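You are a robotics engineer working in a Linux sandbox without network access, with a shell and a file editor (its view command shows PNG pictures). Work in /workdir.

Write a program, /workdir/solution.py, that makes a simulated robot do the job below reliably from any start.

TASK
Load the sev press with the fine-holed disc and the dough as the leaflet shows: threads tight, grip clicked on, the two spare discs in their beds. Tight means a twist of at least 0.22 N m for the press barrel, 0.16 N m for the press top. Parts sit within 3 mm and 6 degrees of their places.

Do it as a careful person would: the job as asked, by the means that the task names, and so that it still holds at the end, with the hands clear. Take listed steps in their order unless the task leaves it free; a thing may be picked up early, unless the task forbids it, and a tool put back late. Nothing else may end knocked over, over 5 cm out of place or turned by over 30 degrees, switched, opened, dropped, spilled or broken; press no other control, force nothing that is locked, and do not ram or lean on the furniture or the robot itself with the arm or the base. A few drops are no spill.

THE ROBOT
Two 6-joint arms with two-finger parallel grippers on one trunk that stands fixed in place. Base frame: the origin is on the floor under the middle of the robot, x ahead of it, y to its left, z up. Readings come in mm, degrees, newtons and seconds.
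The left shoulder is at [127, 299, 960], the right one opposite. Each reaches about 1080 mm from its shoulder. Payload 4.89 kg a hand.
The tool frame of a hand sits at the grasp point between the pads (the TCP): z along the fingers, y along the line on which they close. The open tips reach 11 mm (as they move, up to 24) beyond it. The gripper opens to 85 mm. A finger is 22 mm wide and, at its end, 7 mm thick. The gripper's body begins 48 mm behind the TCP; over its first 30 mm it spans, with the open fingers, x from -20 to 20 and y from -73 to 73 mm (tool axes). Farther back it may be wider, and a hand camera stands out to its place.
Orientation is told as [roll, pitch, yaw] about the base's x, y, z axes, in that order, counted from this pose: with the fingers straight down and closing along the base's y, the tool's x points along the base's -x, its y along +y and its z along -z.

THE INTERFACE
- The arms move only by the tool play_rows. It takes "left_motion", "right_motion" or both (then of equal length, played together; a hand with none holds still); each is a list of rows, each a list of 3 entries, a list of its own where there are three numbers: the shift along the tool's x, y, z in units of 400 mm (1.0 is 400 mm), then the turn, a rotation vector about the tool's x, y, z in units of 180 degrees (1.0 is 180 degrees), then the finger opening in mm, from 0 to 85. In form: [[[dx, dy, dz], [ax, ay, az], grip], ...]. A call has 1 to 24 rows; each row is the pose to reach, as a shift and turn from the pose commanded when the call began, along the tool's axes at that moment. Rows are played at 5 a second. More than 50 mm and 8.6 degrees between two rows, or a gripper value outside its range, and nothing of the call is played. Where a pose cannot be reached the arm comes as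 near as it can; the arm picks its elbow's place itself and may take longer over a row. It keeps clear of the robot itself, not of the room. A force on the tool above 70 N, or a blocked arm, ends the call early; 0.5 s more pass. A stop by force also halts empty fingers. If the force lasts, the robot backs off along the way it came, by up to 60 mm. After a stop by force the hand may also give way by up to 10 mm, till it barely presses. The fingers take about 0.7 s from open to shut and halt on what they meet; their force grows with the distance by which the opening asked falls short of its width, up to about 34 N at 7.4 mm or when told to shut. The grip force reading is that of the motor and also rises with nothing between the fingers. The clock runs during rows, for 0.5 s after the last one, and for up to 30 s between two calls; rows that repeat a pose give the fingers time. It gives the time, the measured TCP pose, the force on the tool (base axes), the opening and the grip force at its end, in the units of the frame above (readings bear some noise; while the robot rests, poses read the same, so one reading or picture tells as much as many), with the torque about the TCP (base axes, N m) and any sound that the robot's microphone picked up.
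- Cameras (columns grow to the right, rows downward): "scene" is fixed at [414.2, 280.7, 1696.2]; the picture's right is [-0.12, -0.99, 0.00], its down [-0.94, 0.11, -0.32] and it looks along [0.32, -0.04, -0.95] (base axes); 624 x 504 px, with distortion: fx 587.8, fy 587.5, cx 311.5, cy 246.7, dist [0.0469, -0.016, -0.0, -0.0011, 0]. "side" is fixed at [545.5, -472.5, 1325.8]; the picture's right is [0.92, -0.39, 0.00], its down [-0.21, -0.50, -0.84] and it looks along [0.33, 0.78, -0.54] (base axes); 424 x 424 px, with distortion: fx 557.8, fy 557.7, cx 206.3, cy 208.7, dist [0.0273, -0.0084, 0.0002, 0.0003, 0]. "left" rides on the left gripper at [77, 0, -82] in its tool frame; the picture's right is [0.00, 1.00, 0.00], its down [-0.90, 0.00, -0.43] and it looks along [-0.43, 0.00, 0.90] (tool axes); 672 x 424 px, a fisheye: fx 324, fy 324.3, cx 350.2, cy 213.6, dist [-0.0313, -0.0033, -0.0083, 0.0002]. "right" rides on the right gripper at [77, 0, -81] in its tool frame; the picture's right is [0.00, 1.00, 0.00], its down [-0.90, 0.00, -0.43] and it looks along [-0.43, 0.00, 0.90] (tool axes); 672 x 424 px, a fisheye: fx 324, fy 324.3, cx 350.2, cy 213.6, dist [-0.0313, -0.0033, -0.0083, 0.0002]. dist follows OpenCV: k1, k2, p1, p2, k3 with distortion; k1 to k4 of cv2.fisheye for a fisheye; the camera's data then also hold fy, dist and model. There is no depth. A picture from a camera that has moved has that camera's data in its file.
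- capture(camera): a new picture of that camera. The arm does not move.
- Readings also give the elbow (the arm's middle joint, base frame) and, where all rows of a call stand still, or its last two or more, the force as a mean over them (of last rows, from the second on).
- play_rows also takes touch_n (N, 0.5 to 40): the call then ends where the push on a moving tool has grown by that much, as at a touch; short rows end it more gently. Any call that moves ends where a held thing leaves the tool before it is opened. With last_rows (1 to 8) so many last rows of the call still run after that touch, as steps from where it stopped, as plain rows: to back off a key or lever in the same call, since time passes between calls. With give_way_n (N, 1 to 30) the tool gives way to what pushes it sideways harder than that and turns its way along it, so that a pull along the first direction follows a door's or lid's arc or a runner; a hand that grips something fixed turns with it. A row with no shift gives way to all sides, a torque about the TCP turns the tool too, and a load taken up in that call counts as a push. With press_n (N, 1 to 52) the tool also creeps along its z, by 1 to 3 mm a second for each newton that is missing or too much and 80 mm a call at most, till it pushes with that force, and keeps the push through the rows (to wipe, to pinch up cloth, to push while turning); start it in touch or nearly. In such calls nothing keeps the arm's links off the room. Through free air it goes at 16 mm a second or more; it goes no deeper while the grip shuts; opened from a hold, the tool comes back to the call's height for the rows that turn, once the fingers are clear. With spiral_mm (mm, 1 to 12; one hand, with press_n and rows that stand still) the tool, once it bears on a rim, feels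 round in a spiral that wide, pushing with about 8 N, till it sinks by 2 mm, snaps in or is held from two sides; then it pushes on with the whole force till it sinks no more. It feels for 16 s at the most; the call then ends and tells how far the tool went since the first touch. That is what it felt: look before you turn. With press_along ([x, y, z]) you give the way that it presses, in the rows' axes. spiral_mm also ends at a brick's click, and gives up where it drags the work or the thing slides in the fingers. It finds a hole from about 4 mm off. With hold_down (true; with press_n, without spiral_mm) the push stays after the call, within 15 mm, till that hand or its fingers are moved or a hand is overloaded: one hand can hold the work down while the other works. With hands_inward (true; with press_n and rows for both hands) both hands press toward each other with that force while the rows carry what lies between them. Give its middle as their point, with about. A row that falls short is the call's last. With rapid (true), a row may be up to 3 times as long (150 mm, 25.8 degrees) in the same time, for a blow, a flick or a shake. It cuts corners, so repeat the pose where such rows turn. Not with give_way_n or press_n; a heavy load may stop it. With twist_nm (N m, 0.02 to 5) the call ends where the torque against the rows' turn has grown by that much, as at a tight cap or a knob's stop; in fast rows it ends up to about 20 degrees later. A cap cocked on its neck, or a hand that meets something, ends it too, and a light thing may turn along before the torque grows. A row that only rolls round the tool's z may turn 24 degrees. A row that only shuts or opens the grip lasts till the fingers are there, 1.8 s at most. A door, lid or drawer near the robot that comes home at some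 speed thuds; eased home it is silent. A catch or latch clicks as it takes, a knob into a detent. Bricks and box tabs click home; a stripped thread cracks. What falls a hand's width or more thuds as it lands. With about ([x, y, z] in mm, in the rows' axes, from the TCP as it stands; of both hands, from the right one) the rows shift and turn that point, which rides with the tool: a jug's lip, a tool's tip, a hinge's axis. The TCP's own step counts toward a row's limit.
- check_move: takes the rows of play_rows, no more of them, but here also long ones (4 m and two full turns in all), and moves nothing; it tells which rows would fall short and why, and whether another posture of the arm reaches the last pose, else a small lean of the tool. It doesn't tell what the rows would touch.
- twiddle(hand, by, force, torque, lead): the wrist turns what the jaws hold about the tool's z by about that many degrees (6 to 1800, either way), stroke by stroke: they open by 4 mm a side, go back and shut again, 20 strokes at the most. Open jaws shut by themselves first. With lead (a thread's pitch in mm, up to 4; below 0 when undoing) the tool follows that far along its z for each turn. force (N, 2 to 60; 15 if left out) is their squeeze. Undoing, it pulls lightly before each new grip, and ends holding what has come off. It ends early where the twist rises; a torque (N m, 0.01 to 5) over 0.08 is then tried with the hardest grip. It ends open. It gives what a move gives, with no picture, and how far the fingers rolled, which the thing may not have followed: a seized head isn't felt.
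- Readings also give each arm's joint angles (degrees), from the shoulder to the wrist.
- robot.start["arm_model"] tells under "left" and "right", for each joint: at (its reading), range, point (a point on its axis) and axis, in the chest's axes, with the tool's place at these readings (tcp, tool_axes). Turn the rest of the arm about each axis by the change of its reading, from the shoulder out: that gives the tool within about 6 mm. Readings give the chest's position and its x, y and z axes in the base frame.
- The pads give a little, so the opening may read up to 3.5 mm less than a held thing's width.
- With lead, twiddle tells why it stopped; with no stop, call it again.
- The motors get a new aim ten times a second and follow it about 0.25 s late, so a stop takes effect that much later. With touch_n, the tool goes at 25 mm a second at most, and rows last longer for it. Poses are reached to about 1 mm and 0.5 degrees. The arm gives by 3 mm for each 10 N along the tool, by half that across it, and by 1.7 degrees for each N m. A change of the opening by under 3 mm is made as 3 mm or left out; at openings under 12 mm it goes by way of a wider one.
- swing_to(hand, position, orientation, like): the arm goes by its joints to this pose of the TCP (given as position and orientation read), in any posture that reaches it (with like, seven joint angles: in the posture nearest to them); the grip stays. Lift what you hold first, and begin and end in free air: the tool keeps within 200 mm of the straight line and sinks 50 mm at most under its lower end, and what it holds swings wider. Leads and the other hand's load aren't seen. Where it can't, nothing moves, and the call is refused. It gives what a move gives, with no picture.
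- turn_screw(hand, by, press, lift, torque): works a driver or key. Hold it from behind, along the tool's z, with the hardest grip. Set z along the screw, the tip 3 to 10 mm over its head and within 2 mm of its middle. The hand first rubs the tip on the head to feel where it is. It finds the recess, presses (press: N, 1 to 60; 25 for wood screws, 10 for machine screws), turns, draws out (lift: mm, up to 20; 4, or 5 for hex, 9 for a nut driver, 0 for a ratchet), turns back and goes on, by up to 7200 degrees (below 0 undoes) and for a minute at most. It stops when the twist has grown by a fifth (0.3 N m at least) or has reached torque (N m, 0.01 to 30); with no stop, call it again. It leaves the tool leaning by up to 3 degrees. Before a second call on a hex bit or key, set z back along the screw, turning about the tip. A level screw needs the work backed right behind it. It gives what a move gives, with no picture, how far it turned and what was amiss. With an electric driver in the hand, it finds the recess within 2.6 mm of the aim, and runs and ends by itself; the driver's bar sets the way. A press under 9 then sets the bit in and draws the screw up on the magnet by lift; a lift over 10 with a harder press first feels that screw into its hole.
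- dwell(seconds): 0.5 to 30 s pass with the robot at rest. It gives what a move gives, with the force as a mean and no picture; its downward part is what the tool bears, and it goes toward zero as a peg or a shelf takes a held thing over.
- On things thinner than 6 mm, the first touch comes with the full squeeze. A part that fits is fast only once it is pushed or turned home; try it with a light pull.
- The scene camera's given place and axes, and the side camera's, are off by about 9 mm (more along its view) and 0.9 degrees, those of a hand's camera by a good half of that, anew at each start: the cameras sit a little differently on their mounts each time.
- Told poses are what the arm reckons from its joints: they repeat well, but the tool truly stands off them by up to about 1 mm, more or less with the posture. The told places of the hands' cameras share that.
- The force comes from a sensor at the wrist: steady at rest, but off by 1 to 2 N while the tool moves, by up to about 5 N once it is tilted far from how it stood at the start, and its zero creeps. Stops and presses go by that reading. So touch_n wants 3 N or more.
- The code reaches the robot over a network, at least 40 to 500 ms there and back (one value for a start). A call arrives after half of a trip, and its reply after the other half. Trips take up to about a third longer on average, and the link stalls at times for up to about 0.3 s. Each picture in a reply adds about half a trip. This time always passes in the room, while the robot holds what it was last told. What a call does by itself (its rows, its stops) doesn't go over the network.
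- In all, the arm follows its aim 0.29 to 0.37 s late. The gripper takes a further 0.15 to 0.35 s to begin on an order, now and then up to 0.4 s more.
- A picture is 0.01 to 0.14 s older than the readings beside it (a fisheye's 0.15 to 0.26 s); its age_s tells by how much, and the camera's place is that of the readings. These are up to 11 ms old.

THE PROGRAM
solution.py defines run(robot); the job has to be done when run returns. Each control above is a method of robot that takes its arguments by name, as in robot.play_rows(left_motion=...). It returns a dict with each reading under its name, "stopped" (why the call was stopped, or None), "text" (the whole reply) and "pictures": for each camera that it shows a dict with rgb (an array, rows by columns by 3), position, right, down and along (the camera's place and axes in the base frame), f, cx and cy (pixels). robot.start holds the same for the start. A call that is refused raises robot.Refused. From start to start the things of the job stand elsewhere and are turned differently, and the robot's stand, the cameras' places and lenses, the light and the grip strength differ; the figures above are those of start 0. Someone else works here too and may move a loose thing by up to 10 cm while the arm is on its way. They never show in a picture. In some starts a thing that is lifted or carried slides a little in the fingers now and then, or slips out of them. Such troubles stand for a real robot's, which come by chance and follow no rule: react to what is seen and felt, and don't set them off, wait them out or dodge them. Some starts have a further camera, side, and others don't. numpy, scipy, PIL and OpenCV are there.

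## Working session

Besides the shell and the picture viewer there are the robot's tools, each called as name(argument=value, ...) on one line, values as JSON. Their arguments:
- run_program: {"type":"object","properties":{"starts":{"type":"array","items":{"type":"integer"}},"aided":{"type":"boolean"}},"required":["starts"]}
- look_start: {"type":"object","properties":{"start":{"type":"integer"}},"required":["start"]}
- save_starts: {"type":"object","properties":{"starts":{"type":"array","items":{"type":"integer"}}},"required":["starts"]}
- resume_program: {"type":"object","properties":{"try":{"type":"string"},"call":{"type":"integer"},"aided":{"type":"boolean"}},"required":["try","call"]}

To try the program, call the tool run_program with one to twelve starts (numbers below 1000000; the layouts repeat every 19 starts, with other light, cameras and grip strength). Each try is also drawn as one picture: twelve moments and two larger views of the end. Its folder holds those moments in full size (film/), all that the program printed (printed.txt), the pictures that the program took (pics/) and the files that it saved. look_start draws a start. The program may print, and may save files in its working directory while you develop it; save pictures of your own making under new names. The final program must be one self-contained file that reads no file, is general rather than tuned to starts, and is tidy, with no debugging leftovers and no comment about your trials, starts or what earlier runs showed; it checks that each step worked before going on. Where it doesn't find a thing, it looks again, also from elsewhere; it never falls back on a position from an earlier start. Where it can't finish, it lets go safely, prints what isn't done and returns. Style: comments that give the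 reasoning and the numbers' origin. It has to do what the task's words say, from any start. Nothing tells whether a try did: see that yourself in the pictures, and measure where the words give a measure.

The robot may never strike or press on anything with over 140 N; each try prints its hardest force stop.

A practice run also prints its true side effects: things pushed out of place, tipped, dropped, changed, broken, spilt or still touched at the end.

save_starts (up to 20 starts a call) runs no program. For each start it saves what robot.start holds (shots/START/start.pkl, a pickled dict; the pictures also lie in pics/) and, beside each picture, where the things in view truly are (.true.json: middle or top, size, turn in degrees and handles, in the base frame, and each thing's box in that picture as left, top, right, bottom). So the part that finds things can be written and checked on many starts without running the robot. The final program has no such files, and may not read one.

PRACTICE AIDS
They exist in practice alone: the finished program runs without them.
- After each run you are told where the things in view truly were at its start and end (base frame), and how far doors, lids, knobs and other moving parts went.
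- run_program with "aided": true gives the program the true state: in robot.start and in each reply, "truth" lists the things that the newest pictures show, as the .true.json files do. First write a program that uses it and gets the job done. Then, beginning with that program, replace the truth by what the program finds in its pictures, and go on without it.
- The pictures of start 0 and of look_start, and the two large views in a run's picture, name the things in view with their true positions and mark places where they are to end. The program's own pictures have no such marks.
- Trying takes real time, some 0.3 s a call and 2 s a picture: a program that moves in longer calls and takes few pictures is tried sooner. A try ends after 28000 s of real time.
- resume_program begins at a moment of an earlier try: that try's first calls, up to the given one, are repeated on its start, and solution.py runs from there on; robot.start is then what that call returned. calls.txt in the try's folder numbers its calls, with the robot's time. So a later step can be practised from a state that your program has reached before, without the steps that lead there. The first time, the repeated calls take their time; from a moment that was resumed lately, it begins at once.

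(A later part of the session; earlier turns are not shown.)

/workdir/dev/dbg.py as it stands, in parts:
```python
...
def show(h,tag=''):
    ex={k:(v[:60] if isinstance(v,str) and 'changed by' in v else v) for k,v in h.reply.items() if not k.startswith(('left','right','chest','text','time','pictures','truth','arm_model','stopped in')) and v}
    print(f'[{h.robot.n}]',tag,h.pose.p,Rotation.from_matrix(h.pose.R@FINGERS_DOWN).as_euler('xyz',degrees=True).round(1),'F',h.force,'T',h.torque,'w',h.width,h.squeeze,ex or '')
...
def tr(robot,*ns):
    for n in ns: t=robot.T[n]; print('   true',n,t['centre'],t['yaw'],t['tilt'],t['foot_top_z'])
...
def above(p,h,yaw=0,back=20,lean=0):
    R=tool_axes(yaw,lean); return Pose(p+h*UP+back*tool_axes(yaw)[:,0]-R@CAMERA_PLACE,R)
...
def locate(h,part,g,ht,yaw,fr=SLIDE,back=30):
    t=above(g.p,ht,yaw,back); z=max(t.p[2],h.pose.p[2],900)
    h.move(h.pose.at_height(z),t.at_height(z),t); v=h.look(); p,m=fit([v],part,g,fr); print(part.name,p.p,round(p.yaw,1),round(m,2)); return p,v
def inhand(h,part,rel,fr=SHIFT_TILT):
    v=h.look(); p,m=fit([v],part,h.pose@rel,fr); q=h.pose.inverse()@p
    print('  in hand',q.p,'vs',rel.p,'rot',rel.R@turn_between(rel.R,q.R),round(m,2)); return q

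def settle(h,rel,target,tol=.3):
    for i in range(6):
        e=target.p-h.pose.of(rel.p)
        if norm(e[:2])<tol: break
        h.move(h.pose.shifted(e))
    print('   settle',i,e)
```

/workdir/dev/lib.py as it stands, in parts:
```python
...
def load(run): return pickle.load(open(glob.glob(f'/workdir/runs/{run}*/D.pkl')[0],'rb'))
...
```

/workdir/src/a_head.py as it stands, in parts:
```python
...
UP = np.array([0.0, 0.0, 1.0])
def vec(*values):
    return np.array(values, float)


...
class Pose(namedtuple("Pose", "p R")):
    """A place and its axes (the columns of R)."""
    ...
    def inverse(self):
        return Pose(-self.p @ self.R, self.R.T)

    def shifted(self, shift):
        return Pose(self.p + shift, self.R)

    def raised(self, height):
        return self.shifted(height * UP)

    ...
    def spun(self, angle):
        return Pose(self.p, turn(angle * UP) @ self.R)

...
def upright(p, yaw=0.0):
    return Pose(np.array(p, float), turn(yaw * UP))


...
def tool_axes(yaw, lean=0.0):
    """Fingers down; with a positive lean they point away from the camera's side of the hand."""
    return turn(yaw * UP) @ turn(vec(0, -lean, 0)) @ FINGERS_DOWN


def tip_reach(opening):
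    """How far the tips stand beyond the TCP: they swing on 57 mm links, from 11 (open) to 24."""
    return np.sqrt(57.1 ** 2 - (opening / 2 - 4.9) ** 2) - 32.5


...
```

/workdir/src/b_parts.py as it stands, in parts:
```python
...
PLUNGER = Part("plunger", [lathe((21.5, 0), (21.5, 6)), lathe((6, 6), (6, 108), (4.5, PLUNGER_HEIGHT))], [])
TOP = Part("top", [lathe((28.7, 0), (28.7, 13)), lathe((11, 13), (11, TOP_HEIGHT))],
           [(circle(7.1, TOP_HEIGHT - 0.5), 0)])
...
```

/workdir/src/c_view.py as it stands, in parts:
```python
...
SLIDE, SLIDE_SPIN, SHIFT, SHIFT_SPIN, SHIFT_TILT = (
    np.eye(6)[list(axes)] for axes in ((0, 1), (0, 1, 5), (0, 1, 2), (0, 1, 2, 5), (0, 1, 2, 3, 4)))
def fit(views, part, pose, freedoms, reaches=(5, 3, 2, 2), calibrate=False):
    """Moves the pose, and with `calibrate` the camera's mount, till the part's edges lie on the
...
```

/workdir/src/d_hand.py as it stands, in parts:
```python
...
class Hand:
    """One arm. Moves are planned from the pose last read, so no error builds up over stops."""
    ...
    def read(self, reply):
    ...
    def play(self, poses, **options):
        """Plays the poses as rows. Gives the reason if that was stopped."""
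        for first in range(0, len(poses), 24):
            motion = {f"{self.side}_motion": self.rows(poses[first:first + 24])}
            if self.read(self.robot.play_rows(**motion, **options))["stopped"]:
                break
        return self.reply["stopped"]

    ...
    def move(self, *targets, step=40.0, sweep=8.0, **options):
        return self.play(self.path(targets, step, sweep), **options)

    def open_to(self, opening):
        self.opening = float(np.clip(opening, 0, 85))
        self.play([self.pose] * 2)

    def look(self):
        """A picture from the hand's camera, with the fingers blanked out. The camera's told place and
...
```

```bash
cd /workdir && cat dev/dbg.py dev/e3.py dev/e4.py dev/exp.sh dev/last.sh dev/lib.py
```

```text
import pickle,traceback
np.set_printoptions(precision=2,suppress=True,linewidth=200)
class Spy:
    def __init__(s,robot):
        s._r=robot; s.start=robot.start; s.Refused=robot.Refused; s.T={t['name']:t for t in robot.start.get('truth',[])}; s.D=[]; s.last=robot.start; s.n=0
    def __getattr__(s,k):
        def f(**kw):
            r=getattr(s._r,k)(**kw); s.n+=1
            s.T.update({t['name']:t for t in r.get('truth') or []})
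            if k=='capture': s.D.append(dict(n=s.n,cam=kw['camera'],pic=r['pictures'][kw['camera']],read={a:b for a,b in s.last.items() if a.startswith('left')},truth={t['name']:t for t in r.get('truth') or []}))
            elif 'left_position' in r: s.last=r
            return r
        return f
def show(h,tag=''):
    ex={k:(v[:60] if isinstance(v,str) and 'changed by' in v else v) for k,v in h.reply.items() if not k.startswith(('left','right','chest','text','time','pictures','truth','arm_model','stopped in')) and v}
    print(f'[{h.robot.n}]',tag,h.pose.p,Rotation.from_matrix(h.pose.R@FINGERS_DOWN).as_euler('xyz',degrees=True).round(1),'F',h.force,'T',h.torque,'w',h.width,h.squeeze,ex or '')
def tp(robot,n):
    t=robot.T[n]
    if t['tilt']>45:
        R=turn(t['yaw']*UP)@turn(vec(0,90,0)); return Pose(vec(*t['centre'])-52.5*R[:,2],R)
    return upright([*t['centre'][:2],t['foot_top_z'][0]],t['yaw'])
def tr(robot,*ns):
    for n in ns: t=robot.T[n]; print('   true',n,t['centre'],t['yaw'],t['tilt'],t['foot_top_z'])
def run(robot):
    robot=Spy(robot)
    try: main(robot)
    except Exception: print(traceback.format_exc())
    pickle.dump(robot.D,open('D.pkl','wb'))
def above(p,h,yaw=0,back=20,lean=0):
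    R=tool_axes(yaw,lean); return Pose(p+h*UP+back*tool_axes(yaw)[:,0]-R@CAMERA_PLACE,R)
def calib(robot,h):
    s=tp(robot,'sev press stand'); vs=[]
    for yaw,lean,ht,back in [(0,20,170,170),(90,0,260,60),(90,0,135,60),(0,0,135,30),(-90,0,135,60),(-90,0,260,60)]:
        h.move(above(s.p+28*UP,ht,yaw,back,lean)); vs.append(h.look())
    s,m=fit(vs,STAND,s,SHIFT_SPIN,(14,10,8,5),True)
    s,m=fit(vs,STAND._replace(solids=[]),s,SHIFT_SPIN,(4,3,2,2,2),True); print('stand',s.p,s.yaw,m,'mount',h.mount.round(3).tolist()); tr(robot,'sev press stand')
    return s
def locate(h,part,g,ht,yaw,fr=SLIDE,back=30):
    t=above(g.p,ht,yaw,back); z=max(t.p[2],h.pose.p[2],900)
    h.move(h.pose.at_height(z),t.at_height(z),t); v=h.look(); p,m=fit([v],part,g,fr); print(part.name,p.p,round(p.yaw,1),round(m,2)); return p,v
def inhand(h,part,rel,fr=SHIFT_TILT):
    v=h.look(); p,m=fit([v],part,h.pose@rel,fr); q=h.pose.inverse()@p
    print('  in hand',q.p,'vs',rel.p,'rot',rel.R@turn_between(rel.R,q.R),round(m,2)); return q

def settle(h,rel,target,tol=.3):
    for i in range(6):
        e=target.p-h.pose.of(rel.p)
        if norm(e[:2])<tol: break
        h.move(h.pose.shifted(e))
    print('   settle',i,e)
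def main(robot):
    h=Hand(robot,'left'); r=Hand(robot,'right'); r.move(Pose(vec(480,-330,1080),tool_axes(0)))
    s=calib(robot,h); z0=s.p[2]
    def disc(name,target,zrim,depth):
        g=tp(robot,name); g=g.at_height(z0+20); yaw=wrap(g.yaw+90,180)
        h.opening=62
        p,v=locate(h,DISC,g,135,yaw); k,p,l=read_disc(v,p); print(k,p.yaw,l)
        t=Pose(p.p+(tip_reach(49)-depth)*UP,tool_axes(yaw)); h.move(t.raised(30),t.raised(5)); h.move(t); show(h,'at')
        h.open_to(40); show(h,'shut'); rel=h.pose.inverse()@p; rel.p[1]=0
        h.move(t.raised(50),step=15); show(h,'lift'); inhand(h,DISC,rel); q=rel
        target=target.spun(p.yaw-target.yaw)
        t=(target@q.inverse()).at_height(zrim+tip_reach(49)); h.move(t.raised(40),t.raised(8),step=20); h.move(t.raised(2.5),step=3); settle(h,q,t.raised(2.5)@q); show(h,'hover'); print('   want',t.p)
        h.move(h.pose.raised(-6),step=.7,touch_n=3); show(h,'touch'); inhand(h,DISC,q)
        h.open_to(56); show(h,'open'); h.move(t.raised(40)); p,v=locate(h,DISC,target,150,0); tr(robot,name); print('   target',target.p,target.yaw)
    h.opening=75; g=tp(robot,'six-sided ring').at_height(z0); p,v=locate(h,RING,g,150,0,SLIDE_SPIN)
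    yaw=wrap(p.yaw+90,60)-90; t=Pose(p.p+(tip_reach(57)+9)*UP,tool_axes(yaw)); h.move(h.pose.raised(60),t.raised(110),t.raised(5)); h.move(t); h.open_to(45); show(h,'ring shut'); rel=h.pose.inverse()@p; rel.p[1]=0
    h.move(t.raised(60),step=15); inhand(h,RING,rel); q=rel
    seat=s@upright((POCKET_X,0,28-POCKET_DEPTH)); seat=seat.spun(wrap(seat.yaw-p.yaw,60)+p.yaw-seat.yaw)
    t=seat@q.inverse(); h.move(t.raised(40),t.raised(14),step=20); h.move(t.raised(8),step=3); settle(h,q,seat.raised(8)); show(h,'hover'); print('   want',t.p)
    h.move(h.pose.raised(-11),step=1,touch_n=4); show(h,'touch')
    if h.pose.p[2]>t.p[2]+2: h.play([h.pose]*3,press_n=10,spiral_mm=3); show(h,'spiral')
    h.open_to(66); h.move(t.raised(40)); ring,v=locate(h,RING,seat,150,0,SLIDE_SPIN); tr(robot,'six-sided ring','sev press stand'); print('   target',seat.p,seat.yaw)
    disc('fine-holed disc',ring.raised(3.4),ring.p[2]+18.4,2)
    h.opening=70; g=tp(robot,'press barrel').at_height(z0); p,v=locate(h,BARREL,g,240,0)
    t=Pose(p.p+(tip_reach(50)+75)*UP,tool_axes(0)); h.move(t.raised(50),t.raised(5)); h.move(t); h.open_to(40); show(h,'barrel shut'); rel=h.pose.inverse()@p; rel.p[1]=0
    h.move(t.raised(60),step=15); inhand(h,BARREL,rel); q=rel
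    g=Pose(ring.p+18.4*UP,p.R).spun(150); t=g@q.inverse(); h.move(t.raised(20),step=20); h.move(t.raised(3),step=5); settle(h,q,g.raised(3)); show(h,'hover'); print('   want',t.p)
    h.move(h.pose.raised(-18),step=1,touch_n=4); show(h,'touch'); h.look(); tr(robot,'press barrel')
    for i in range(2):
        h.move(h.pose.spun(-150),press_n=6,twist_nm=.2); show(h,'turn')
    h.look(); tr(robot,'press barrel','sev press stand')
    h.open_to(60); h.move(h.pose.spun(150),sweep=20)
    h.read(robot.twiddle(hand='left',by=1400,force=20,torque=0.35,lead=2)); show(h,'twiddle'); h.look(); tr(robot,'press barrel','sev press stand')
    h.open_to(40); show(h,'shut'); h.play([h.pose]*8,press_n=25); show(h,'press')
    for i in range(6):
        h.play([h.pose.spun(-1),h.pose.spun(-2)]+[h.pose.spun(-3)]*3,press_n=25,twist_nm=.4); show(h,'tight')
        if abs(h.torque[2])>.4: break
    h.open_to(70); h.move(h.pose.raised(80)); h.look(); tr(robot,'press barrel','sev press stand')
    b,v=locate(h,BARREL,ring.raised(6),240,0)
def main(robot):
    h=Hand(robot,'left'); h.mount[:]=[-1.098, -1.311, -1.144, -0.479, 0.198, 0.656, 1.005, -0.25, 0.1]; h.frame_offsets=[h.mount[6:].copy()]*20; z0=740.2
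    axis=vec(874.6,292.4,872.5)
    h.move(Pose(vec(820,200,950),tool_axes(0)))
    g=upright((972,153.5,z0)); R=tool_axes(-10,20); t=Pose(g.p+49*UP-R[:,2]*(tip_reach(36)-9),R); h.opening=62
    h.move(t.shifted(vec(-20,0,50))); v=h.look(); p,m=fit([v],DOUGH,g,SLIDE); print(p.p,m); t=t.shifted(p.p-g.p)
    h.move(t.raised(25),t,step=15); show(h,'at')
    for w in (41,38,35,32):
        h.open_to(w); show(h,'w%d'%w)
    rel=h.pose.inverse()@p; rel.p[1]=0
    h.move(t.raised(25),step=10); show(h,'lift'); inhand(h,DOUGH,rel)
    g=Pose(axis,p.R); t2=g@rel.inverse(); h.move(t.shifted(vec(-60,0,150)),t2.raised(20),step=25); show(h,'over'); q=inhand(h,DOUGH,rel); tr(robot,'potato dough roll')
    h.move(t2.raised(3),step=5); settle(h,rel,g.raised(3),.5)
    h.move(h.pose.raised(-45),step=1.5,touch_n=3); show(h,'touch'); print(t2.p); h.look(); tr(robot,'potato dough roll')
    h.open_to(55); show(h,'open'); h.move(h.pose.raised(40)); h.move(above(axis,135,0,30)); h.look(); tr(robot,'potato dough roll')
    g=upright((925,429.5,z0)); h.opening=40
    t=Pose(g.p+(tip_reach(12)+70)*UP,tool_axes(0)); h.move(t.raised(60).shifted(vec(-30,0,30)),t.raised(55)); v=h.look(); p,m=fit([v],PLUNGER,g,SLIDE); print(p.p,m); t=t.shifted(p.p-g.p)
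    h.move(t.raised(5),step=15); h.move(t); h.open_to(3); show(h,'shut'); rel=h.pose.inverse()@p; rel.p[1]=0
    h.move(t.raised(25),step=10); show(h,'lift'); inhand(h,PLUNGER,rel)
    g=Pose(axis,p.R); t2=g@rel.inverse(); h.move(t.shifted(vec(-40,-30,145)),t2.raised(10),step=25); show(h,'over'); q=inhand(h,PLUNGER,rel)
    h.move(t2.raised(3),step=5); settle(h,rel,g.raised(3),.4)
    h.move(h.pose.raised(-60),step=1.5,touch_n=3); show(h,'touch'); print(t2.p); h.look(); tr(robot,'plunger','potato dough roll')
    h.open_to(40); show(h,'open'); h.move(h.pose.raised(55)); h.look(); tr(robot,'plunger'); h.opening=85
    for yaw in (-60,60):
        h.move(Pose(h.pose.p,tool_axes(yaw))); show(h); h.look()
    g=upright((820,401.5,z0)); h.opening=75; h.move(Pose(vec(800,400,975),tool_axes(0))); p,v=locate(h,TOP,g,160,0)
    t=Pose(p.p+(tip_reach(57)+4)*UP,tool_axes(0)); h.move(t.raised(40),t.raised(5),step=20); h.move(t); h.open_to(45); show(h,'shut'); rel=h.pose.inverse()@p; rel.p[1]=0
    h.move(t.raised(40),step=15); inhand(h,TOP,rel)
    g=Pose(axis,p.R).spun(150); t2=g@rel.inverse(); h.move(t.raised(210).spun(150),t2.raised(75),step=25); show(h,'over'); settle(h,rel,g.raised(70),.4); print(t2.p)
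    h.move(h.pose.raised(-30),step=1.5,touch_n=3); show(h,'touch'); h.look(); tr(robot,'plunger','press top')
    h.move(h.pose.raised(-55),step=1.5,touch_n=4); show(h,'touch'); h.look(); tr(robot,'plunger','press top')
cd /workdir; cat src/[a-d]_*.py dev/dbg.py dev/$1.py > solution.py
cd /workdir; cut -c1-${2:-260} $(ls -d runs/* | tail -1)/printed.txt | head -${1:-100}
import glob,pickle,sys,json
for f in sorted(glob.glob('/workdir/src/[a-y]_*.py')): exec(compile(open(f).read(),f,'exec'))
np.set_printoptions(precision=2,suppress=True,linewidth=170)
def overlay(view,items,centre=None,half=80,size=400):
    c=view.project(items[0][1].of(np.vstack(items[0][0].solids or [r[0] for r in items[0][0].recesses]).mean(0)) if centre is None else centre); s=size/(2*half)
    M=np.array([[s,0,size/2-s*c[0]],[0,s,size/2-s*c[1]]])
    im=cv2.warpAffine((view.rgb*(.6+.4*view.usable[...,None]))[...,::-1].astype(np.uint8),M,(size,size),flags=cv2.INTER_CUBIC)
    for (part,pose),col in zip(items,itertools.cycle([(255,0,0),(0,0,255),(0,160,0)])):
        for u in view.project(view.outline(part,pose,4)[0]): cv2.circle(im,tuple(np.round((M@[*u,1])*16).astype(int)),16,col,-1,cv2.LINE_AA,4)
    return im[::-1,::-1].copy()
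def sheet(name,ims,c=4):
    ims=list(ims)
    while len(ims)%c: ims.append(np.zeros_like(ims[0]))
    cv2.imwrite(name,np.vstack([np.hstack(ims[i:i+c]) for i in range(0,len(ims),c)]))
def toolof(d):
    r=d['read']; return Pose(vec(*r['left_position']),Rotation.from_euler('xyz',r['left_orientation'],degrees=True).as_matrix()@FINGERS_DOWN)
def mount0(D): return np.r_[np.zeros(6),np.mean([toolof(d).of(CAMERA_PLACE)-d['pic']['position'] for d in D if d['cam']=='left'],0)]
def mkview(d,mount):
    if d['cam']!='left': return View(d['pic'],np.zeros(9))
    tool=toolof(d); v=View(d['pic'],mount)
    for b in hand_boxes(d['read']['left_grip_width']): v.hide(tool.of(list(itertools.product(*b.T))))
    return v
def tpose(t):
    if t['tilt']>45:
        R=turn(t['yaw']*UP)@turn(vec(0,90,0)); return Pose(vec(*t['centre'])-52.5*R[:,2],R)
    return upright([*t['centre'][:2],t['foot_top_z'][0]],t['yaw'])
def load(run): return pickle.load(open(glob.glob(f'/workdir/runs/{run}*/D.pkl')[0],'rb'))
def shapefit(sets,make,x,fr=SLIDE_SPIN):
    def cost(x):
        part=make(*x); r=[]
        for vs,g in sets:
            p,m=fit(vs,part,g,fr,(2,2))
            for v in vs:
                X,n=v.outline(part,p); u=v.project(X); mi,h=v.nearest_edges(u,n,2.5); k=(sample(v.usable,u[None])[0]>.99); r+=list(np.where(h>5,mi,2)[k])
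        return np.mean(np.log1p((np.array(r)/.5)**2))
    x=np.array(x,float); best=cost(x); b0=best
    for st in (.8,.4,.2,.1):
        for _ in range(3):
            for i in range(len(x)):
                for s in (st,-st):
                    y=x.copy(); y[i]+=s; c=cost(y)
                    if c<best: best,x=c,y; break
    print(x,round(b0,3),round(best,3)); return x
```

```bash
cd /workdir && cat runs/008_start5/printed.txt | cut -c1-260; cat runs/008_start5/calls.txt | tail -70 | cut -c1-200; ls runs/008_start5 runs/008_start5/pics runs/008_start5/film
```

```text
[971.52 153.89 740.2 ] 0.8787878787878788
[5] at [966.9 154.3 802.5] [  0.1 -19.8 -10. ] F [-0.3  0.  -0.1] T [-0.02 -0.05  0.03] w 62.5 0.0 
[6] w41 [966.9 154.4 802.5] [ -0.4 -19.9  -9.8] F [-0.3  0.2 -0.2] T [-0.04 -0.05  0.02] w 41.1 0.0 
[7] w38 [966.9 154.5 802.7] [ -0.4 -19.9  -9.8] F [0.1 0.1 0.2] T [-0.03 -0.04  0.02] w 36.7 2.2 
[8] w35 [966.9 154.6 802.8] [ -0.4 -19.9  -9.8] F [0.1 0.7 0.2] T [-0.08  0.01  0.  ] w 35.2 2.1 
[9] w32 [966.6 154.7 803.1] [ -0.4 -19.9  -9.8] F [-0.1  0.   0.6] T [ 0.   -0.02  0.03] w 32.8 5.5 
[10] lift [967.2 154.5 826.3] [  0.2 -20.1 -10. ] F [-0.5 -0.3 -2.7] T [ 0.01 -0.13  0.02] w 32.8 4.9 
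  in hand [14.66 -2.96 62.45] vs [16.72  0.   60.84] rot [ 5.71 -4.93 -2.79] 0.36
[13] over [869.9 293.5 955.5] [ -0.2 -19.7  -9.9] F [ 0.  -0.6 -1.5] T [ 0.08 -0.02  0.04] w 32.8 5.2 
  in hand [14.01 -1.61 60.16] vs [16.72  0.   60.84] rot [  3.98 -10.49  -1.35] 0.5
   true potato dough roll [875.0, 293.0, 922.0] 100.0 0 [892.0, 952.0]
   settle 0 [ 0.05  0.03 -0.33]
[18] touch [869.2 292.9 897.9] [ -0.6 -20.2  -9.8] F [-0.1 -1.9  1.5] T [-0.02  0.07  0.03] w 30.8 28.1 {'stopped': 'stopped in row 7 (left hand): the force on the tool changed '}
[869.76 293.67 935.4 ]
   true potato dough roll [875.0, 291.0, 797.0] 88.0 0 [767.0, 827.0]
[21] open [869.3 293.7 897.7] [ -0.5 -20.1  -9.8] F [ 0.  -0.3 -0.4] T [ 0.02 -0.01  0.01] w 55.2 0.1 
   true potato dough roll [875.0, 291.0, 797.0] 88.0 0 [767.0, 827.0]
[925.47 430.45 740.2 ] 0.9649122807017544
[31] shut [925.9 430.7 834.6] [0.1 0.  0. ] F [-0.2 -0.5  1. ] T [ 0.03 -0.03  0.  ] w 12.1 32.8 
[32] lift [925.8 430.7 860.3] [0.1 0.  0. ] F [ 0.3  0.  -2.1] T [ 0.    0.06 -0.02] w 12.1 32.1 
  in hand [-0.64 -0.59 95.49] vs [ 0.43  0.   94.4 ] rot [ 0.05 -0.01  0.  ] 0.99
[35] over [875.9 292.  977.3] [-0.4  0.3 -0. ] F [ 0.   0.8 -1.3] T [-0.13  0.02 -0.01] w 12.1 32.0 
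  in hand [ 0.09 -0.02 94.79] vs [ 0.43  0.   94.4 ] rot [-0.15  1.37  0.  ] 0.84
   settle 0 [-0.3  -0.03 -0.4 ]
[39] touch [875.4 292.3 964.8] [ 0.2 -0.2  0. ] F [ 0.9  0.2 -1.2] T [0.06 0.02 0.01] w 12.1 32.5 {'stopped': 'stopped in row 6 (left hand): the force on the tool changed '}
[875.03 292.24 966.9 ]
   true plunger [875.0, 293.0, 925.0] 21.0 0 [870.0, 980.0]
   true potato dough roll [875.0, 291.0, 797.0] 88.0 0 [767.0, 827.0]
[42] open [875.2 292.3 965.8] [ 0.2 -0.2  0.1] F [0.  0.  0.2] T [-0.01  0.01  0.  ] w 40.0 0.0 
   true plunger [875.0, 293.0, 925.0] 21.0 0 [870.0, 980.0]
[46]  [ 874.9  292.3 1020.2] [  0.   -0.1 -60. ] F [ 0.6 -0.3  0.6] T [0.05 0.09 0.  ] w 85.1 0.0 
[49]  [ 875.1  292.4 1020.8] [ 0.1  0.  60.2] F [-0.6  0.1  0.2] T [-0.02 -0.08 -0.01] w 85.1 0.0 
top [820.48 402.18 740.2 ] -0.0 0.88
[58] shut [819.5 401.6 764. ] [-0.3  0.2 -0.3] F [-0.2  0.2  0.8] T [0.02 0.01 0.  ] w 57.6 37.0 
  in hand [-0.22 -0.07 22.15] vs [-1.06  0.   23.79] rot [-0.02 -0.51 -0.  ] 0.94
[62] over [874.7 291.6 971.1] [ -0.4   0.2 150.1] F [ 0.3  0.3 -0.9] T [0.   0.06 0.  ] w 57.6 37.0 
   settle 1 [-0.24 -0.23 -1.  ]
[875.38 291.8  896.3 ]
[64] touch [875.3 291.7 936.9] [ -0.4   0.2 150. ] F [-0.1 -0.1  0. ] T [0.02 0.   0.  ] w 57.6 36.2 
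   true plunger [886.0, 260.0, 910.0] 25.0 40 [852.0, 968.0]
   true press top [875.0, 293.0, 926.0] -113.0 0 [913.0, 939.0]
[67] touch [875.  292.2 919.8] [ -0.4   0.2 150. ] F [0.2 0.6 0.2] T [0.03 0.09 0.  ] w 57.2 37.2 {'stopped': 'stopped in row 14 (left hand): the force on the tool changed'}
   true plunger [890.0, 251.0, 903.0] 26.0 54 [850.0, 955.0]
   true press top [874.0, 294.0, 909.0] -112.0 6 [893.0, 925.0]
103 242.2 s capture
104 244.1 s play_rows
105 246.2 s play_rows
106 247.4 s play_rows
107 247.8 s capture
108 250.0 s play_rows
109 251.8 s play_rows
110 253.3 s play_rows
111 255.1 s play_rows
112 257.0 s play_rows
113 258.6 s play_rows
114 259.7 s play_rows
115 260.2 s capture
116 263.7 s play_rows
117 264.9 s play_rows
118 265.2 s capture
119 267.2 s play_rows
120 273.1 s play_rows
121 275.4 s play_rows
122 276.7 s play_rows
123 277.0 s capture
124 279.0 s play_rows
125 280.3 s play_rows
126 281.9 s play_rows
127 283.1 s play_rows
128 283.5 s capture
129 285.9 s play_rows
130 287.0 s play_rows
131 287.4 s capture
132 289.4 s play_rows
133 290.7 s play_rows
134 292.7 s play_rows
135 294.3 s play_rows
136 295.5 s play_rows
137 295.9 s capture
138 299.3 s play_rows
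139 300.5 s play_rows
140 300.9 s capture
141 302.4 s play_rows
142 304.6 s play_rows
143 305.8 s play_rows
144 306.1 s capture
145 308.3 s play_rows
146 309.7 s play_rows
147 311.0 s play_rows
148 311.4 s capture
149 314.2 s play_rows
150 315.4 s play_rows
151 315.8 s capture
152 319.9 s play_rows
153 321.1 s play_rows
154 321.4 s capture
155 324.2 s play_rows
156 326.6 s play_rows
157 327.9 s play_rows
158 328.2 s capture
159 330.4 s play_rows
160 331.7 s play_rows
161 333.5 s play_rows
162 335.1 s play_rows
163 336.3 s play_rows
164 336.7 s capture
165 342.7 s play_rows
166 343.9 s play_rows
167 349.1 s play_rows
168 350.3 s play_rows
169 350.8 s capture
170 355.0 s play_rows
171 356.3 s play_rows
172 356.7 s capture
runs/008_start5:
D.pkl
calls.txt
film
film.png
pics
printed.txt
solution.py

runs/008_start5/film:
00_0s.png
01_16s.png
02_35s.png
03_53s.png
04_74s.png
05_93s.png
06_112s.png
07_133s.png
08_219s.png
09_257s.png
10_306s.png
11_357s.png

runs/008_start5/pics:
129_left.json
129_left.png
134_left.json
134_left.png
143_left.json
143_left.png
146_left.json
146_left.png
152_left.json
152_left.png
157_left.json
157_left.png
160_left.json
160_left.png
167_left.json
167_left.png
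170_left.json
170_left.png
175_left.json
175_left.png
179_left.json
179_left.png
182_left.json
182_left.png
185_left.json
185_left.png
190_left.json
190_left.png
196_left.json
196_left.png
202_left.json
202_left.png
205_left.json
205_left.png
```

View /workdir/start0/pics/000_scene.png

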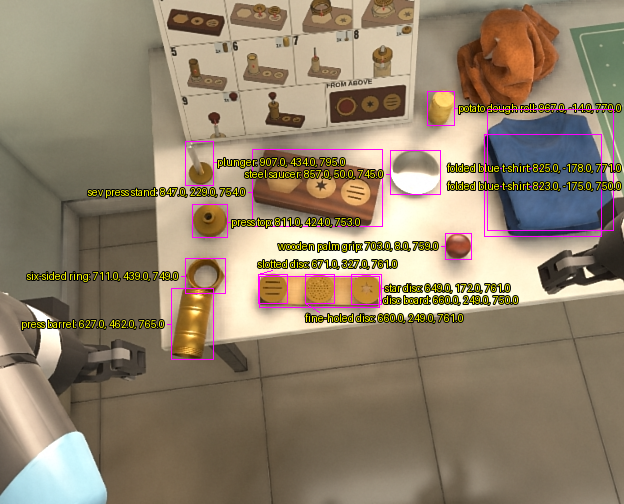

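```bash
cd /workdir && cat dev/mont.py && python3 dev/mont.py tmp/m.png runs/008_start5/pics/{134,143,146,152}_left.png -c 2
```

```text
import sys,cv2,numpy as np,argparse
ap=argparse.ArgumentParser(); ap.add_argument('out'); ap.add_argument('files',nargs='+'); ap.add_argument('-c',type=int,default=2); ap.add_argument('-s',type=float,default=1); ap.add_argument('-r',action='store_true'); ap.add_argument('-b',default='')
a=ap.parse_args()
ims=[]
for f in a.files:
    im=cv2.imread(f)
    if a.b:
        x0,y0,x1,y1=map(int,a.b.split(',')); im=im[y0:y1,x0:x1]
    if a.r: im=im[::-1,::-1]
    im=cv2.resize(im,None,fx=a.s,fy=a.s,interpolation=cv2.INTER_CUBIC if a.s>=1 else cv2.INTER_AREA)
    cv2.putText(im,f.split('/')[-1][:-4],(3,14),0,.5,(255,0,255),1)
    ims.append(im)
H=max(i.shape[0] for i in ims); W=max(i.shape[1] for i in ims)
ims=[cv2.copyMakeBorder(i,0,H-i.shape[0],0,W-i.shape[1],0) for i in ims]
while len(ims)%a.c: ims.append(np.zeros_like(ims[0]))
cv2.imwrite(a.out,np.vstack([np.hstack(ims[i:i+a.c]) for i in range(0,len(ims),a.c)]))
```

View /workdir/tmp/m.png

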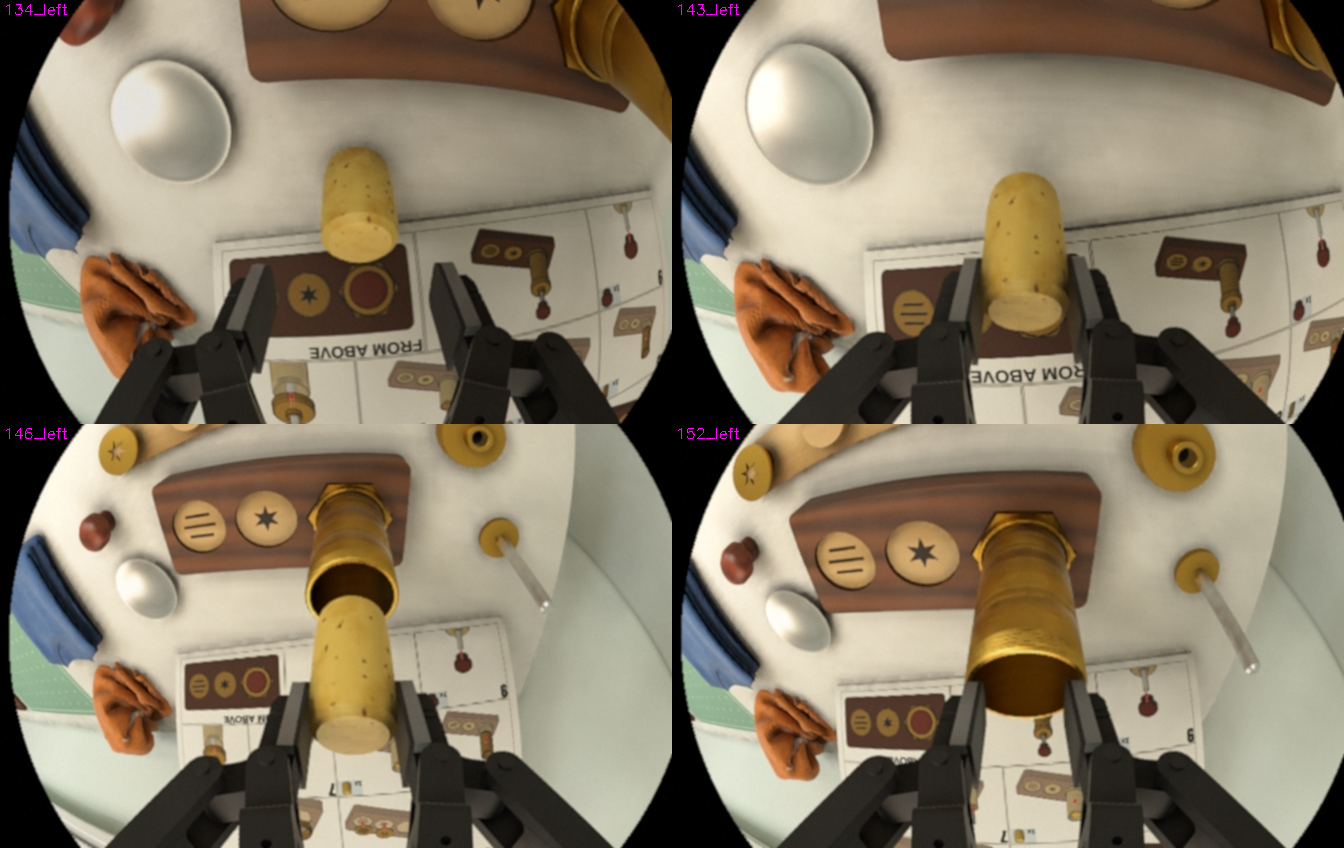

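```bash
cd /workdir && cat > dev/e5.py <<'EOF'
def main(robot):
    h=Hand(robot,'left'); h.mount[:]=[-1.098, -1.311, -1.144, -0.479, 0.198, 0.656, 1.005, -0.25, 0.1]; h.frame_offsets=[h.mount[6:].copy()]*20; z0=740.2
    h.opening=32; show(h,'start')
    h.move(Pose(vec(869.7,293.6,903),tool_axes(-10,20)),step=3); show(h,'low'); h.look(); tr(robot,'potato dough roll')
    h.open_to(35); show(h,'35');  h.look(); tr(robot,'potato dough roll')
    h.open_to(45); show(h,'open'); h.look(); tr(robot,'potato dough roll')
    h.move(h.pose.raised(60))
EOF
sh dev/exp.sh e5
```

```text
(no output)
```

resume_program(try="008_start5", call=118, aided=true)

```text
start 5: the program ran to its end; ended at 281 s after 10 calls; force stops 0; side effects: none; picture: runs/009_start5/film.png
truly, at the start (base frame, mm): sev press stand middle [864.0, 233.0, 754.0], turned -100.0 degrees; six-sided ring middle [727.0, 374.0, 749.0], turned -38.0 degrees; fine-holed disc middle [750.0, 190.0, 761.0], turned -90.0 degrees; potato dough roll middle [972.0, 155.0, 770.0], turned 102.0 degrees; plunger middle [925.0, 431.0, 795.0], turned 21.0 degrees; star disc middle [749.0, 112.0, 761.0], turned -90.0 degrees; slotted disc middle [750.0, 268.0, 761.0], turned -90.0 degrees; press barrel middle [723.0, 462.0, 792.0], turned 166.0 degrees; press top middle [820.0, 403.0, 753.0], turned 97.0 degrees; wooden palm grip middle [812.0, 41.0, 759.0], turned -86.0 degrees; folded blue t-shirt middle [875.0, -178.0, 771.0], turned -89.0 degrees; folded blue t-shirt middle [873.0, -175.0, 750.0], turned -91.0 degrees; disc board middle [750.0, 190.0, 750.0], turned -90.0 degrees; steel saucer middle [907.0, 50.0, 745.0], turned 180.0 degrees
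truly, at the end (base frame, mm): sev press stand middle [864.0, 233.0, 754.0], turned -100.0 degrees; six-sided ring middle [875.0, 294.0, 770.0], turned -41.0 degrees; potato dough roll middle [875.0, 296.0, 797.0], turned 79.0 degrees; plunger middle [925.0, 431.0, 795.0], turned 21.0 degrees; star disc middle [749.0, 112.0, 761.0], turned -90.0 degrees; slotted disc middle [750.0, 268.0, 761.0], turned -90.0 degrees; press barrel middle [875.0, 294.0, 820.0], turned -48.0 degrees; press top middle [820.0, 403.0, 753.0], turned 97.0 degrees; wooden palm grip middle [812.0, 41.0, 759.0], turned -86.0 degrees; disc board middle [750.0, 190.0, 750.0], turned -90.0 degrees; sev press leaflet middle [1120.0, 234.0, 873.0], turned -92.0 degrees; steel saucer middle [907.0, 50.0, 745.0], turned 180.0 degrees
[0] start [870.1 293.8 955.4] [ -0.1 -19.6  -9.9] F [ 0.5 -0.6 -1.2] T [0.05 0.05 0.03] w 32.8 4.8 
[1] low [869.7 293.4 903.1] [ -0.4 -19.9  -9.8] F [ 0.3  0.2 -0.8] T [-0.04  0.06  0.01] w 32.8 5.3 
   true potato dough roll [875.0, 293.0, 870.0] 100.0 0 [840.0, 900.0]
[4] 35 [869.7 293.5 903.1] [ -0.4 -19.9  -9.8] F [0.  0.1 0. ] T [-0.02  0.02  0.03] w 35.6 0.2 
   true potato dough roll [875.0, 296.0, 797.0] 79.0 0 [767.0, 827.0]
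[7] open [869.7 293.5 903.2] [ -0.4 -19.9  -9.8] F [0.5 0.1 0.4] T [-0.02  0.1   0.01] w 45.5 0.1 
   true potato dough roll [875.0, 296.0, 797.0] 79.0 0 [767.0, 827.0]
```

```bash
cd /workdir
python3 - <<'EOF'
import json,glob
for n in ['potato dough roll','plunger','press top','wooden palm grip','press barrel']:
    s=set()
    for k in range(19):
        for f in glob.glob(f'/workdir/shots/{k}/pics/*scene.true.json')+glob.glob(f'/workdir/shots/{k}/*scene.true.json'):
            d=json.load(open(f)); d=d if isinstance(d,list) else d.get('things',d)
            for t in d:
                if t['name']==n: s.add(tuple(t['size']))
    print(n,s)
EOF
cat > dev/e6.py <<'EOF'
def main(robot):
    h=Hand(robot,'left'); h.mount[:]=[-1.098, -1.311, -1.144, -0.479, 0.198, 0.656, 1.005, -0.25, 0.1]; h.frame_offsets=[h.mount[6:].copy()]*20; z0=740.2
    axis=vec(874.6,292.4,872.5)
    h.opening=85
    for yaw in (0,90,-90):
        h.move(above(axis,135,yaw,30)); v=h.look()
    g=upright((925,429.5,z0)); h.opening=40
    t=Pose(g.p+(tip_reach(12)+85)*UP,tool_axes(0)); h.move(t.raised(60).shifted(vec(-30,0,30)),t.raised(45)); v=h.look(); p,m=fit([v],PLUNGER,g,SLIDE); print(p.p,m); t=t.shifted(p.p-g.p)
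    h.move(t.raised(5),step=15); h.move(t); h.open_to(3); show(h,'shut'); rel=h.pose.inverse()@p; rel.p[1]=0
    h.move(t.raised(25),step=10); show(h,'lift'); inhand(h,PLUNGER,rel)
    g=Pose(axis,p.R); t2=g@rel.inverse(); h.move(t.shifted(vec(-40,-30,145)),t2.raised(10),step=25); show(h,'over'); q=inhand(h,PLUNGER,rel)
    h.move(t2.raised(3),step=5); settle(h,rel,g.raised(3),.4)
    h.move(h.pose.raised(-60),step=1.5,touch_n=3); show(h,'touch'); print(t2.p); h.look(); tr(robot,'plunger','potato dough roll')
    for i in range(3):
        if h.pose.p[2]<t2.p[2]-40: break
        h.move(t2.raised(-50),step=1.5,touch_n=5+3*i); show(h,'touch'); h.look(); tr(robot,'plunger','sev press stand')
    if h.pose.p[2]>t2.p[2]-10:
        h.play([h.pose]*3,press_n=8,spiral_mm=2); show(h,'spiral'); h.look(); tr(robot,'plunger','sev press stand')
EOF
sh dev/exp.sh e6; tail -3 runs/009_start5/calls.txt
```

```text
potato dough roll {(41.0, 39.0, 60.0)}
plunger {(43.0, 43.0, 110.0)}
press top {(58.0, 57.0, 26.0)}
wooden palm grip {(42.0, 42.0, 38.0)}
press barrel {(50.0, 50.0, 105.0)}
126 278.6 s play_rows
127 279.0 s capture
128 280.5 s play_rows
```

resume_program(try="009_start5", call=128, aided=true)

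```text
start 5: the program ran to its end; ended at 337 s after 35 calls; force stops 0; side effects: sev plunger is still touched; picture: runs/010_start5/film.png
truly, at the start (base frame, mm): sev press stand middle [864.0, 233.0, 754.0], turned -100.0 degrees; six-sided ring middle [727.0, 374.0, 749.0], turned -38.0 degrees; fine-holed disc middle [750.0, 190.0, 761.0], turned -90.0 degrees; potato dough roll middle [972.0, 155.0, 770.0], turned 102.0 degrees; plunger middle [925.0, 431.0, 795.0], turned 21.0 degrees; star disc middle [749.0, 112.0, 761.0], turned -90.0 degrees; slotted disc middle [750.0, 268.0, 761.0], turned -90.0 degrees; press barrel middle [723.0, 462.0, 792.0], turned 166.0 degrees; press top middle [820.0, 403.0, 753.0], turned 97.0 degrees; wooden palm grip middle [812.0, 41.0, 759.0], turned -86.0 degrees; folded blue t-shirt middle [875.0, -178.0, 771.0], turned -89.0 degrees; folded blue t-shirt middle [873.0, -175.0, 750.0], turned -91.0 degrees; disc board middle [750.0, 190.0, 750.0], turned -90.0 degrees; steel saucer middle [907.0, 50.0, 745.0], turned 180.0 degrees
truly, at the end (base frame, mm): sev press stand middle [864.0, 233.0, 754.0], turned -100.0 degrees; six-sided ring middle [874.0, 293.0, 770.0], turned -41.0 degrees; potato dough roll middle [874.0, 295.0, 796.0], turned 79.0 degrees; plunger middle [874.0, 292.0, 879.0], turned 20.0 degrees; star disc middle [749.0, 112.0, 761.0], turned -90.0 degrees; slotted disc middle [750.0, 268.0, 761.0], turned -90.0 degrees; press barrel middle [874.0, 293.0, 820.0], turned -48.0 degrees; press top middle [820.0, 403.0, 753.0], turned 97.0 degrees; wooden palm grip middle [812.0, 41.0, 759.0], turned -86.0 degrees; disc board middle [750.0, 190.0, 750.0], turned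 -90.0 degrees; sev press leaflet middle [1120.0, 234.0, 873.0], turned -92.0 degrees; steel saucer middle [907.0, 50.0, 745.0], turned 180.0 degrees
[925.78 430.31 740.2 ] 0.9724770642201835
[15] shut [925.6 430.5 849.6] [ 0.3 -0.1  0.3] F [-0.3  0.   0.8] T [ 0.   -0.04  0.01] w 12.1 27.8 
[16] lift [926.2 430.4 874.7] [ 0.3  0.4 -0.2] F [-0.2 -0.1 -1.5] T [ 0.02 -0.03 -0.02] w 12.1 27.7 
  in hand [ -0.37  -0.45 110.64] vs [  0.02   0.   109.4 ] rot [-0.1  -0.23 -0.  ] 0.97
[19] over [874.2 292.4 992.5] [-0.2 -0.2  0.4] F [ 0.1  0.9 -1.5] T [-0.13  0.03 -0.01] w 12.1 28.3 
  in hand [ -0.21  -0.34 110.42] vs [  0.02   0.   109.4 ] rot [-0.32 -0.23  0.  ] 0.94
   settle 0 [0.33 0.13 0.4 ]
[23] touch [874.8 291.8 980.2] [ 0.4 -0.2  0.4] F [0.5 0.1 1. ] T [ 0.04 -0.02  0.02] w 11.7 27.6 {'stopped': 'stopped in row 6 (left hand): the force on the tool changed '}
[874.43 291.83 981.9 ]
   true plunger [874.0, 293.0, 926.0] 21.0 0 [870.0, 981.0]
   true potato dough roll [875.0, 296.0, 797.0] 79.0 0 [767.0, 827.0]
[26] touch [874.8 291.8 980.2] [ 0.3 -0.2  0.4] F [ 1.1 -0.2  0.3] T [ 0.04 -0.01  0.03] w 11.7 27.8 {'stopped': 'stopped in row 4 (left hand): the force on the tool changed '}
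   true plunger [874.0, 293.0, 926.0] 21.0 0 [870.0, 981.0]
   true sev press stand [864.0, 233.0, 754.0] -100.0 0 [740.0, 768.0]
[29] touch [875.  292.  977.6] [ 0.3 -0.1  0.4] F [ 0.3  0.3 -5. ] T [-0.01 -0.02  0.02] w 11.7 27.9 {'stopped': 'stopped in row 5 (left hand): the force on the tool changed '}
   true plunger [875.0, 293.0, 924.0] 21.0 0 [868.0, 979.0]
   true sev press stand [864.0, 233.0, 754.0] -100.0 0 [740.0, 768.0]
[33] touch [874.3 291.6 933.5] [ 0.3 -0.3  0.4] F [ 0.2  0.2 11. ] T [0.   0.07 0.03] w 11.7 27.2 
   true plunger [874.0, 292.0, 879.0] 20.0 0 [824.0, 934.0]
   true sev press stand [864.0, 233.0, 754.0] -100.0 0 [740.0, 768.0]
```

```bash
cd /workdir && cat > dev/e7.py <<'EOF'
def main(robot):
    h=Hand(robot,'left'); h.mount[:]=[-1.098, -1.311, -1.144, -0.479, 0.198, 0.656, 1.005, -0.25, 0.1]; h.frame_offsets=[h.mount[6:].copy()]*20; z0=740.2
    axis=vec(874.6,292.4,872.5); h.opening=3; t=h.pose
    for dz in (2,4,10,25,38,30,20,10,6,4):
        h.move(t.raised(dz),step=2); show(h,'dz %d'%dz)
    h.move(t.raised(20),step=2); h.open_to(40); h.look(); tr(robot,'plunger','potato dough roll')
    h.open_to(3); h.move(t.raised(-1),step=1,touch_n=4); show(h,'touch'); h.open_to(40); h.move(h.pose.raised(70)); h.look(); tr(robot,'plunger','potato dough roll')
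    h.opening=85
    for yaw in (-60,60):
        h.move(Pose(h.pose.p,tool_axes(yaw))); h.look()
    g=upright((820,401.5,z0)); h.opening=75; h.move(Pose(vec(800,400,995),tool_axes(0))); p,v=locate(h,TOP,g,160,0)
    t=Pose(p.p+(tip_reach(57)+4)*UP,tool_axes(0)); h.move(t.raised(40),t.raised(5),step=20); h.move(t); h.open_to(45); show(h,'shut'); rel=h.pose.inverse()@p; rel.p[1]=0
    h.move(t.raised(40),step=15); inhand(h,TOP,rel)
    g=Pose(axis,p.R).spun(150); t2=g@rel.inverse(); h.move(t.raised(225).spun(150),t2.raised(85),step=25); show(h,'over'); settle(h,rel,g.raised(72),.4); print(t2.p); h.look()
    h.move(h.pose.raised(-30),step=1.5,touch_n=3); show(h,'touch'); h.look(); tr(robot,'plunger','press top')
    h.move(t2.raised(-12),step=1.5,touch_n=4); show(h,'touch'); h.look(); tr(robot,'plunger','press top')
EOF
sh dev/exp.sh e7; tail -1 runs/010_start5/calls.txt
```

```text
163 337.1 s capture
```

resume_program(try="010_start5", call=163, aided=true)

```text
start 5: the program ran to its end; ended at 363 s after 14 calls; force stops 0; side effects: none; picture: runs/011_start5/film.png
truly, at the start (base frame, mm): sev press stand middle [864.0, 233.0, 754.0], turned -100.0 degrees; six-sided ring middle [727.0, 374.0, 749.0], turned -38.0 degrees; fine-holed disc middle [750.0, 190.0, 761.0], turned -90.0 degrees; potato dough roll middle [972.0, 155.0, 770.0], turned 102.0 degrees; plunger middle [925.0, 431.0, 795.0], turned 21.0 degrees; star disc middle [749.0, 112.0, 761.0], turned -90.0 degrees; slotted disc middle [750.0, 268.0, 761.0], turned -90.0 degrees; press barrel middle [723.0, 462.0, 792.0], turned 166.0 degrees; press top middle [820.0, 403.0, 753.0], turned 97.0 degrees; wooden palm grip middle [812.0, 41.0, 759.0], turned -86.0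 degrees; folded blue t-shirt middle [875.0, -178.0, 771.0], turned -89.0 degrees; folded blue t-shirt middle [873.0, -175.0, 750.0], turned -91.0 degrees; disc board middle [750.0, 190.0, 750.0], turned -90.0 degrees; steel saucer middle [907.0, 50.0, 745.0], turned 180.0 degrees
truly, at the end (base frame, mm): sev press stand middle [864.0, 233.0, 754.0], turned -100.0 degrees; six-sided ring middle [875.0, 293.0, 773.0], turned -42.0 degrees; plunger middle [878.0, 285.0, 887.0], turned 18.0 degrees; star disc middle [749.0, 112.0, 761.0], turned -90.0 degrees; slotted disc middle [750.0, 268.0, 761.0], turned -90.0 degrees; press barrel middle [877.0, 287.0, 823.0], turned -50.0 degrees; press top middle [820.0, 403.0, 753.0], turned 97.0 degrees; wooden palm grip middle [812.0, 41.0, 759.0], turned -86.0 degrees; disc board middle [750.0, 190.0, 750.0], turned -90.0 degrees; sev press leaflet middle [1120.0, 234.0, 873.0], turned -92.0 degrees; steel saucer middle [907.0, 50.0, 745.0], turned 180.0 degrees
[1] dz 2 [874.3 291.9 932.1] [ 0.2 -0.2  0.3] F [1.9 0.1 4.5] T [-0.02  0.09 -0.02] w 11.7 27.7 
[2] dz 4 [874.2 291.7 933.6] [ 0.3 -0.1  0.4] F [1.8 0.  0.5] T [-0.02 -0.02  0.  ] w 11.7 27.9 
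[3] dz 10 [873.8 291.9 940.3] [0.3 0.1 0.3] F [ 0.   0.2 -6.5] T [-0.03  0.   -0.03] w 11.7 28.3 
[4] dz 25 [873.9 291.7 958.5] [ 0.7 -0.2  0.4] F [ 0.4 -0.1 -6.2] T [ 0.    0.07 -0.01] w 11.7 28.1 
[5] dz 38 [874.1 291.9 971.1] [ 0.3 -0.6  0.4] F [ 0.1  0.  -6.7] T [-0.02  0.01 -0.01] w 11.7 27.8 
[6] dz 30 [874.5 291.3 962.1] [ 0.2 -0.1  0.4] F [ 0.2  0.1 -5.5] T [-0.01  0.02  0.  ] w 11.7 27.3 
[7] dz 20 [873.8 292.5 952.1] [ 0.3 -0.5  0.4] F [ 0.   0.  -5.3] T [-0.01  0.02  0.01] w 11.7 28.4 
[8] dz 10 [874.7 291.8 942.3] [ 0.3 -0.5  0.4] F [ 0.6 -0.4 -5.5] T [0.04 0.1  0.  ] w 11.7 27.6 
[9] dz 6 [873.7 291.7 939. ] [0.2 0.  0.4] F [ 1.1 -0.4 -6. ] T [0.04 0.16 0.  ] w 11.7 28.2 
[10] dz 4 [873.8 291.6 936.1] [ 0.2 -0.4  0.4] F [ 0.3 -0.7 -5.9] T [0.09 0.05 0.  ] w 11.7 27.9 
   true plunger [878.0, 285.0, 887.0] 18.0 2 [831.0, 943.0]
Traceback (most recent call last):
  File "solution.py", line 454, in run
    try: main(robot)
         ~~~~^^^^^^^
  File "solution.py", line 484, in main
    h.move(t.raised(20),step=2); h.open_to(40); h.look(); tr(robot,'plunger','potato dough roll')
                                                          ~~^^^^^^^^^^^^^^^^^^^^^^^^^^^^^^^^^^^^^
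  File "solution.py", line 451, in tr
    for n in ns: t=robot.T[n]; print('   true',n,t['centre'],t['yaw'],t['tilt'],t['foot_top_z'])
                   ~~~~~~~^^^
KeyError: 'potato dough roll'
```

```bash
cd /workdir
python3 - <<'EOF'
s=open('/workdir/dev/e7.py').read()
a=s.index('    for dz in'); b=s.index('    h.opening=85')
s=s[:a]+"    h.open_to(40); show(h,'open'); h.move(h.pose.raised(70)); h.look(); tr(robot,'plunger')\n"+s[b:]
open('/workdir/dev/e7.py','w').write(s)
s=open('/workdir/dev/dbg.py').read()
s=s.replace("for n in ns: t=robot.T[n]; print(","for n in ns:\n        t=robot.T.get(n)\n        if t: print(")
open('/workdir/dev/dbg.py','w').write(s)
EOF
sh dev/exp.sh e7
```

```text
(no output)
```

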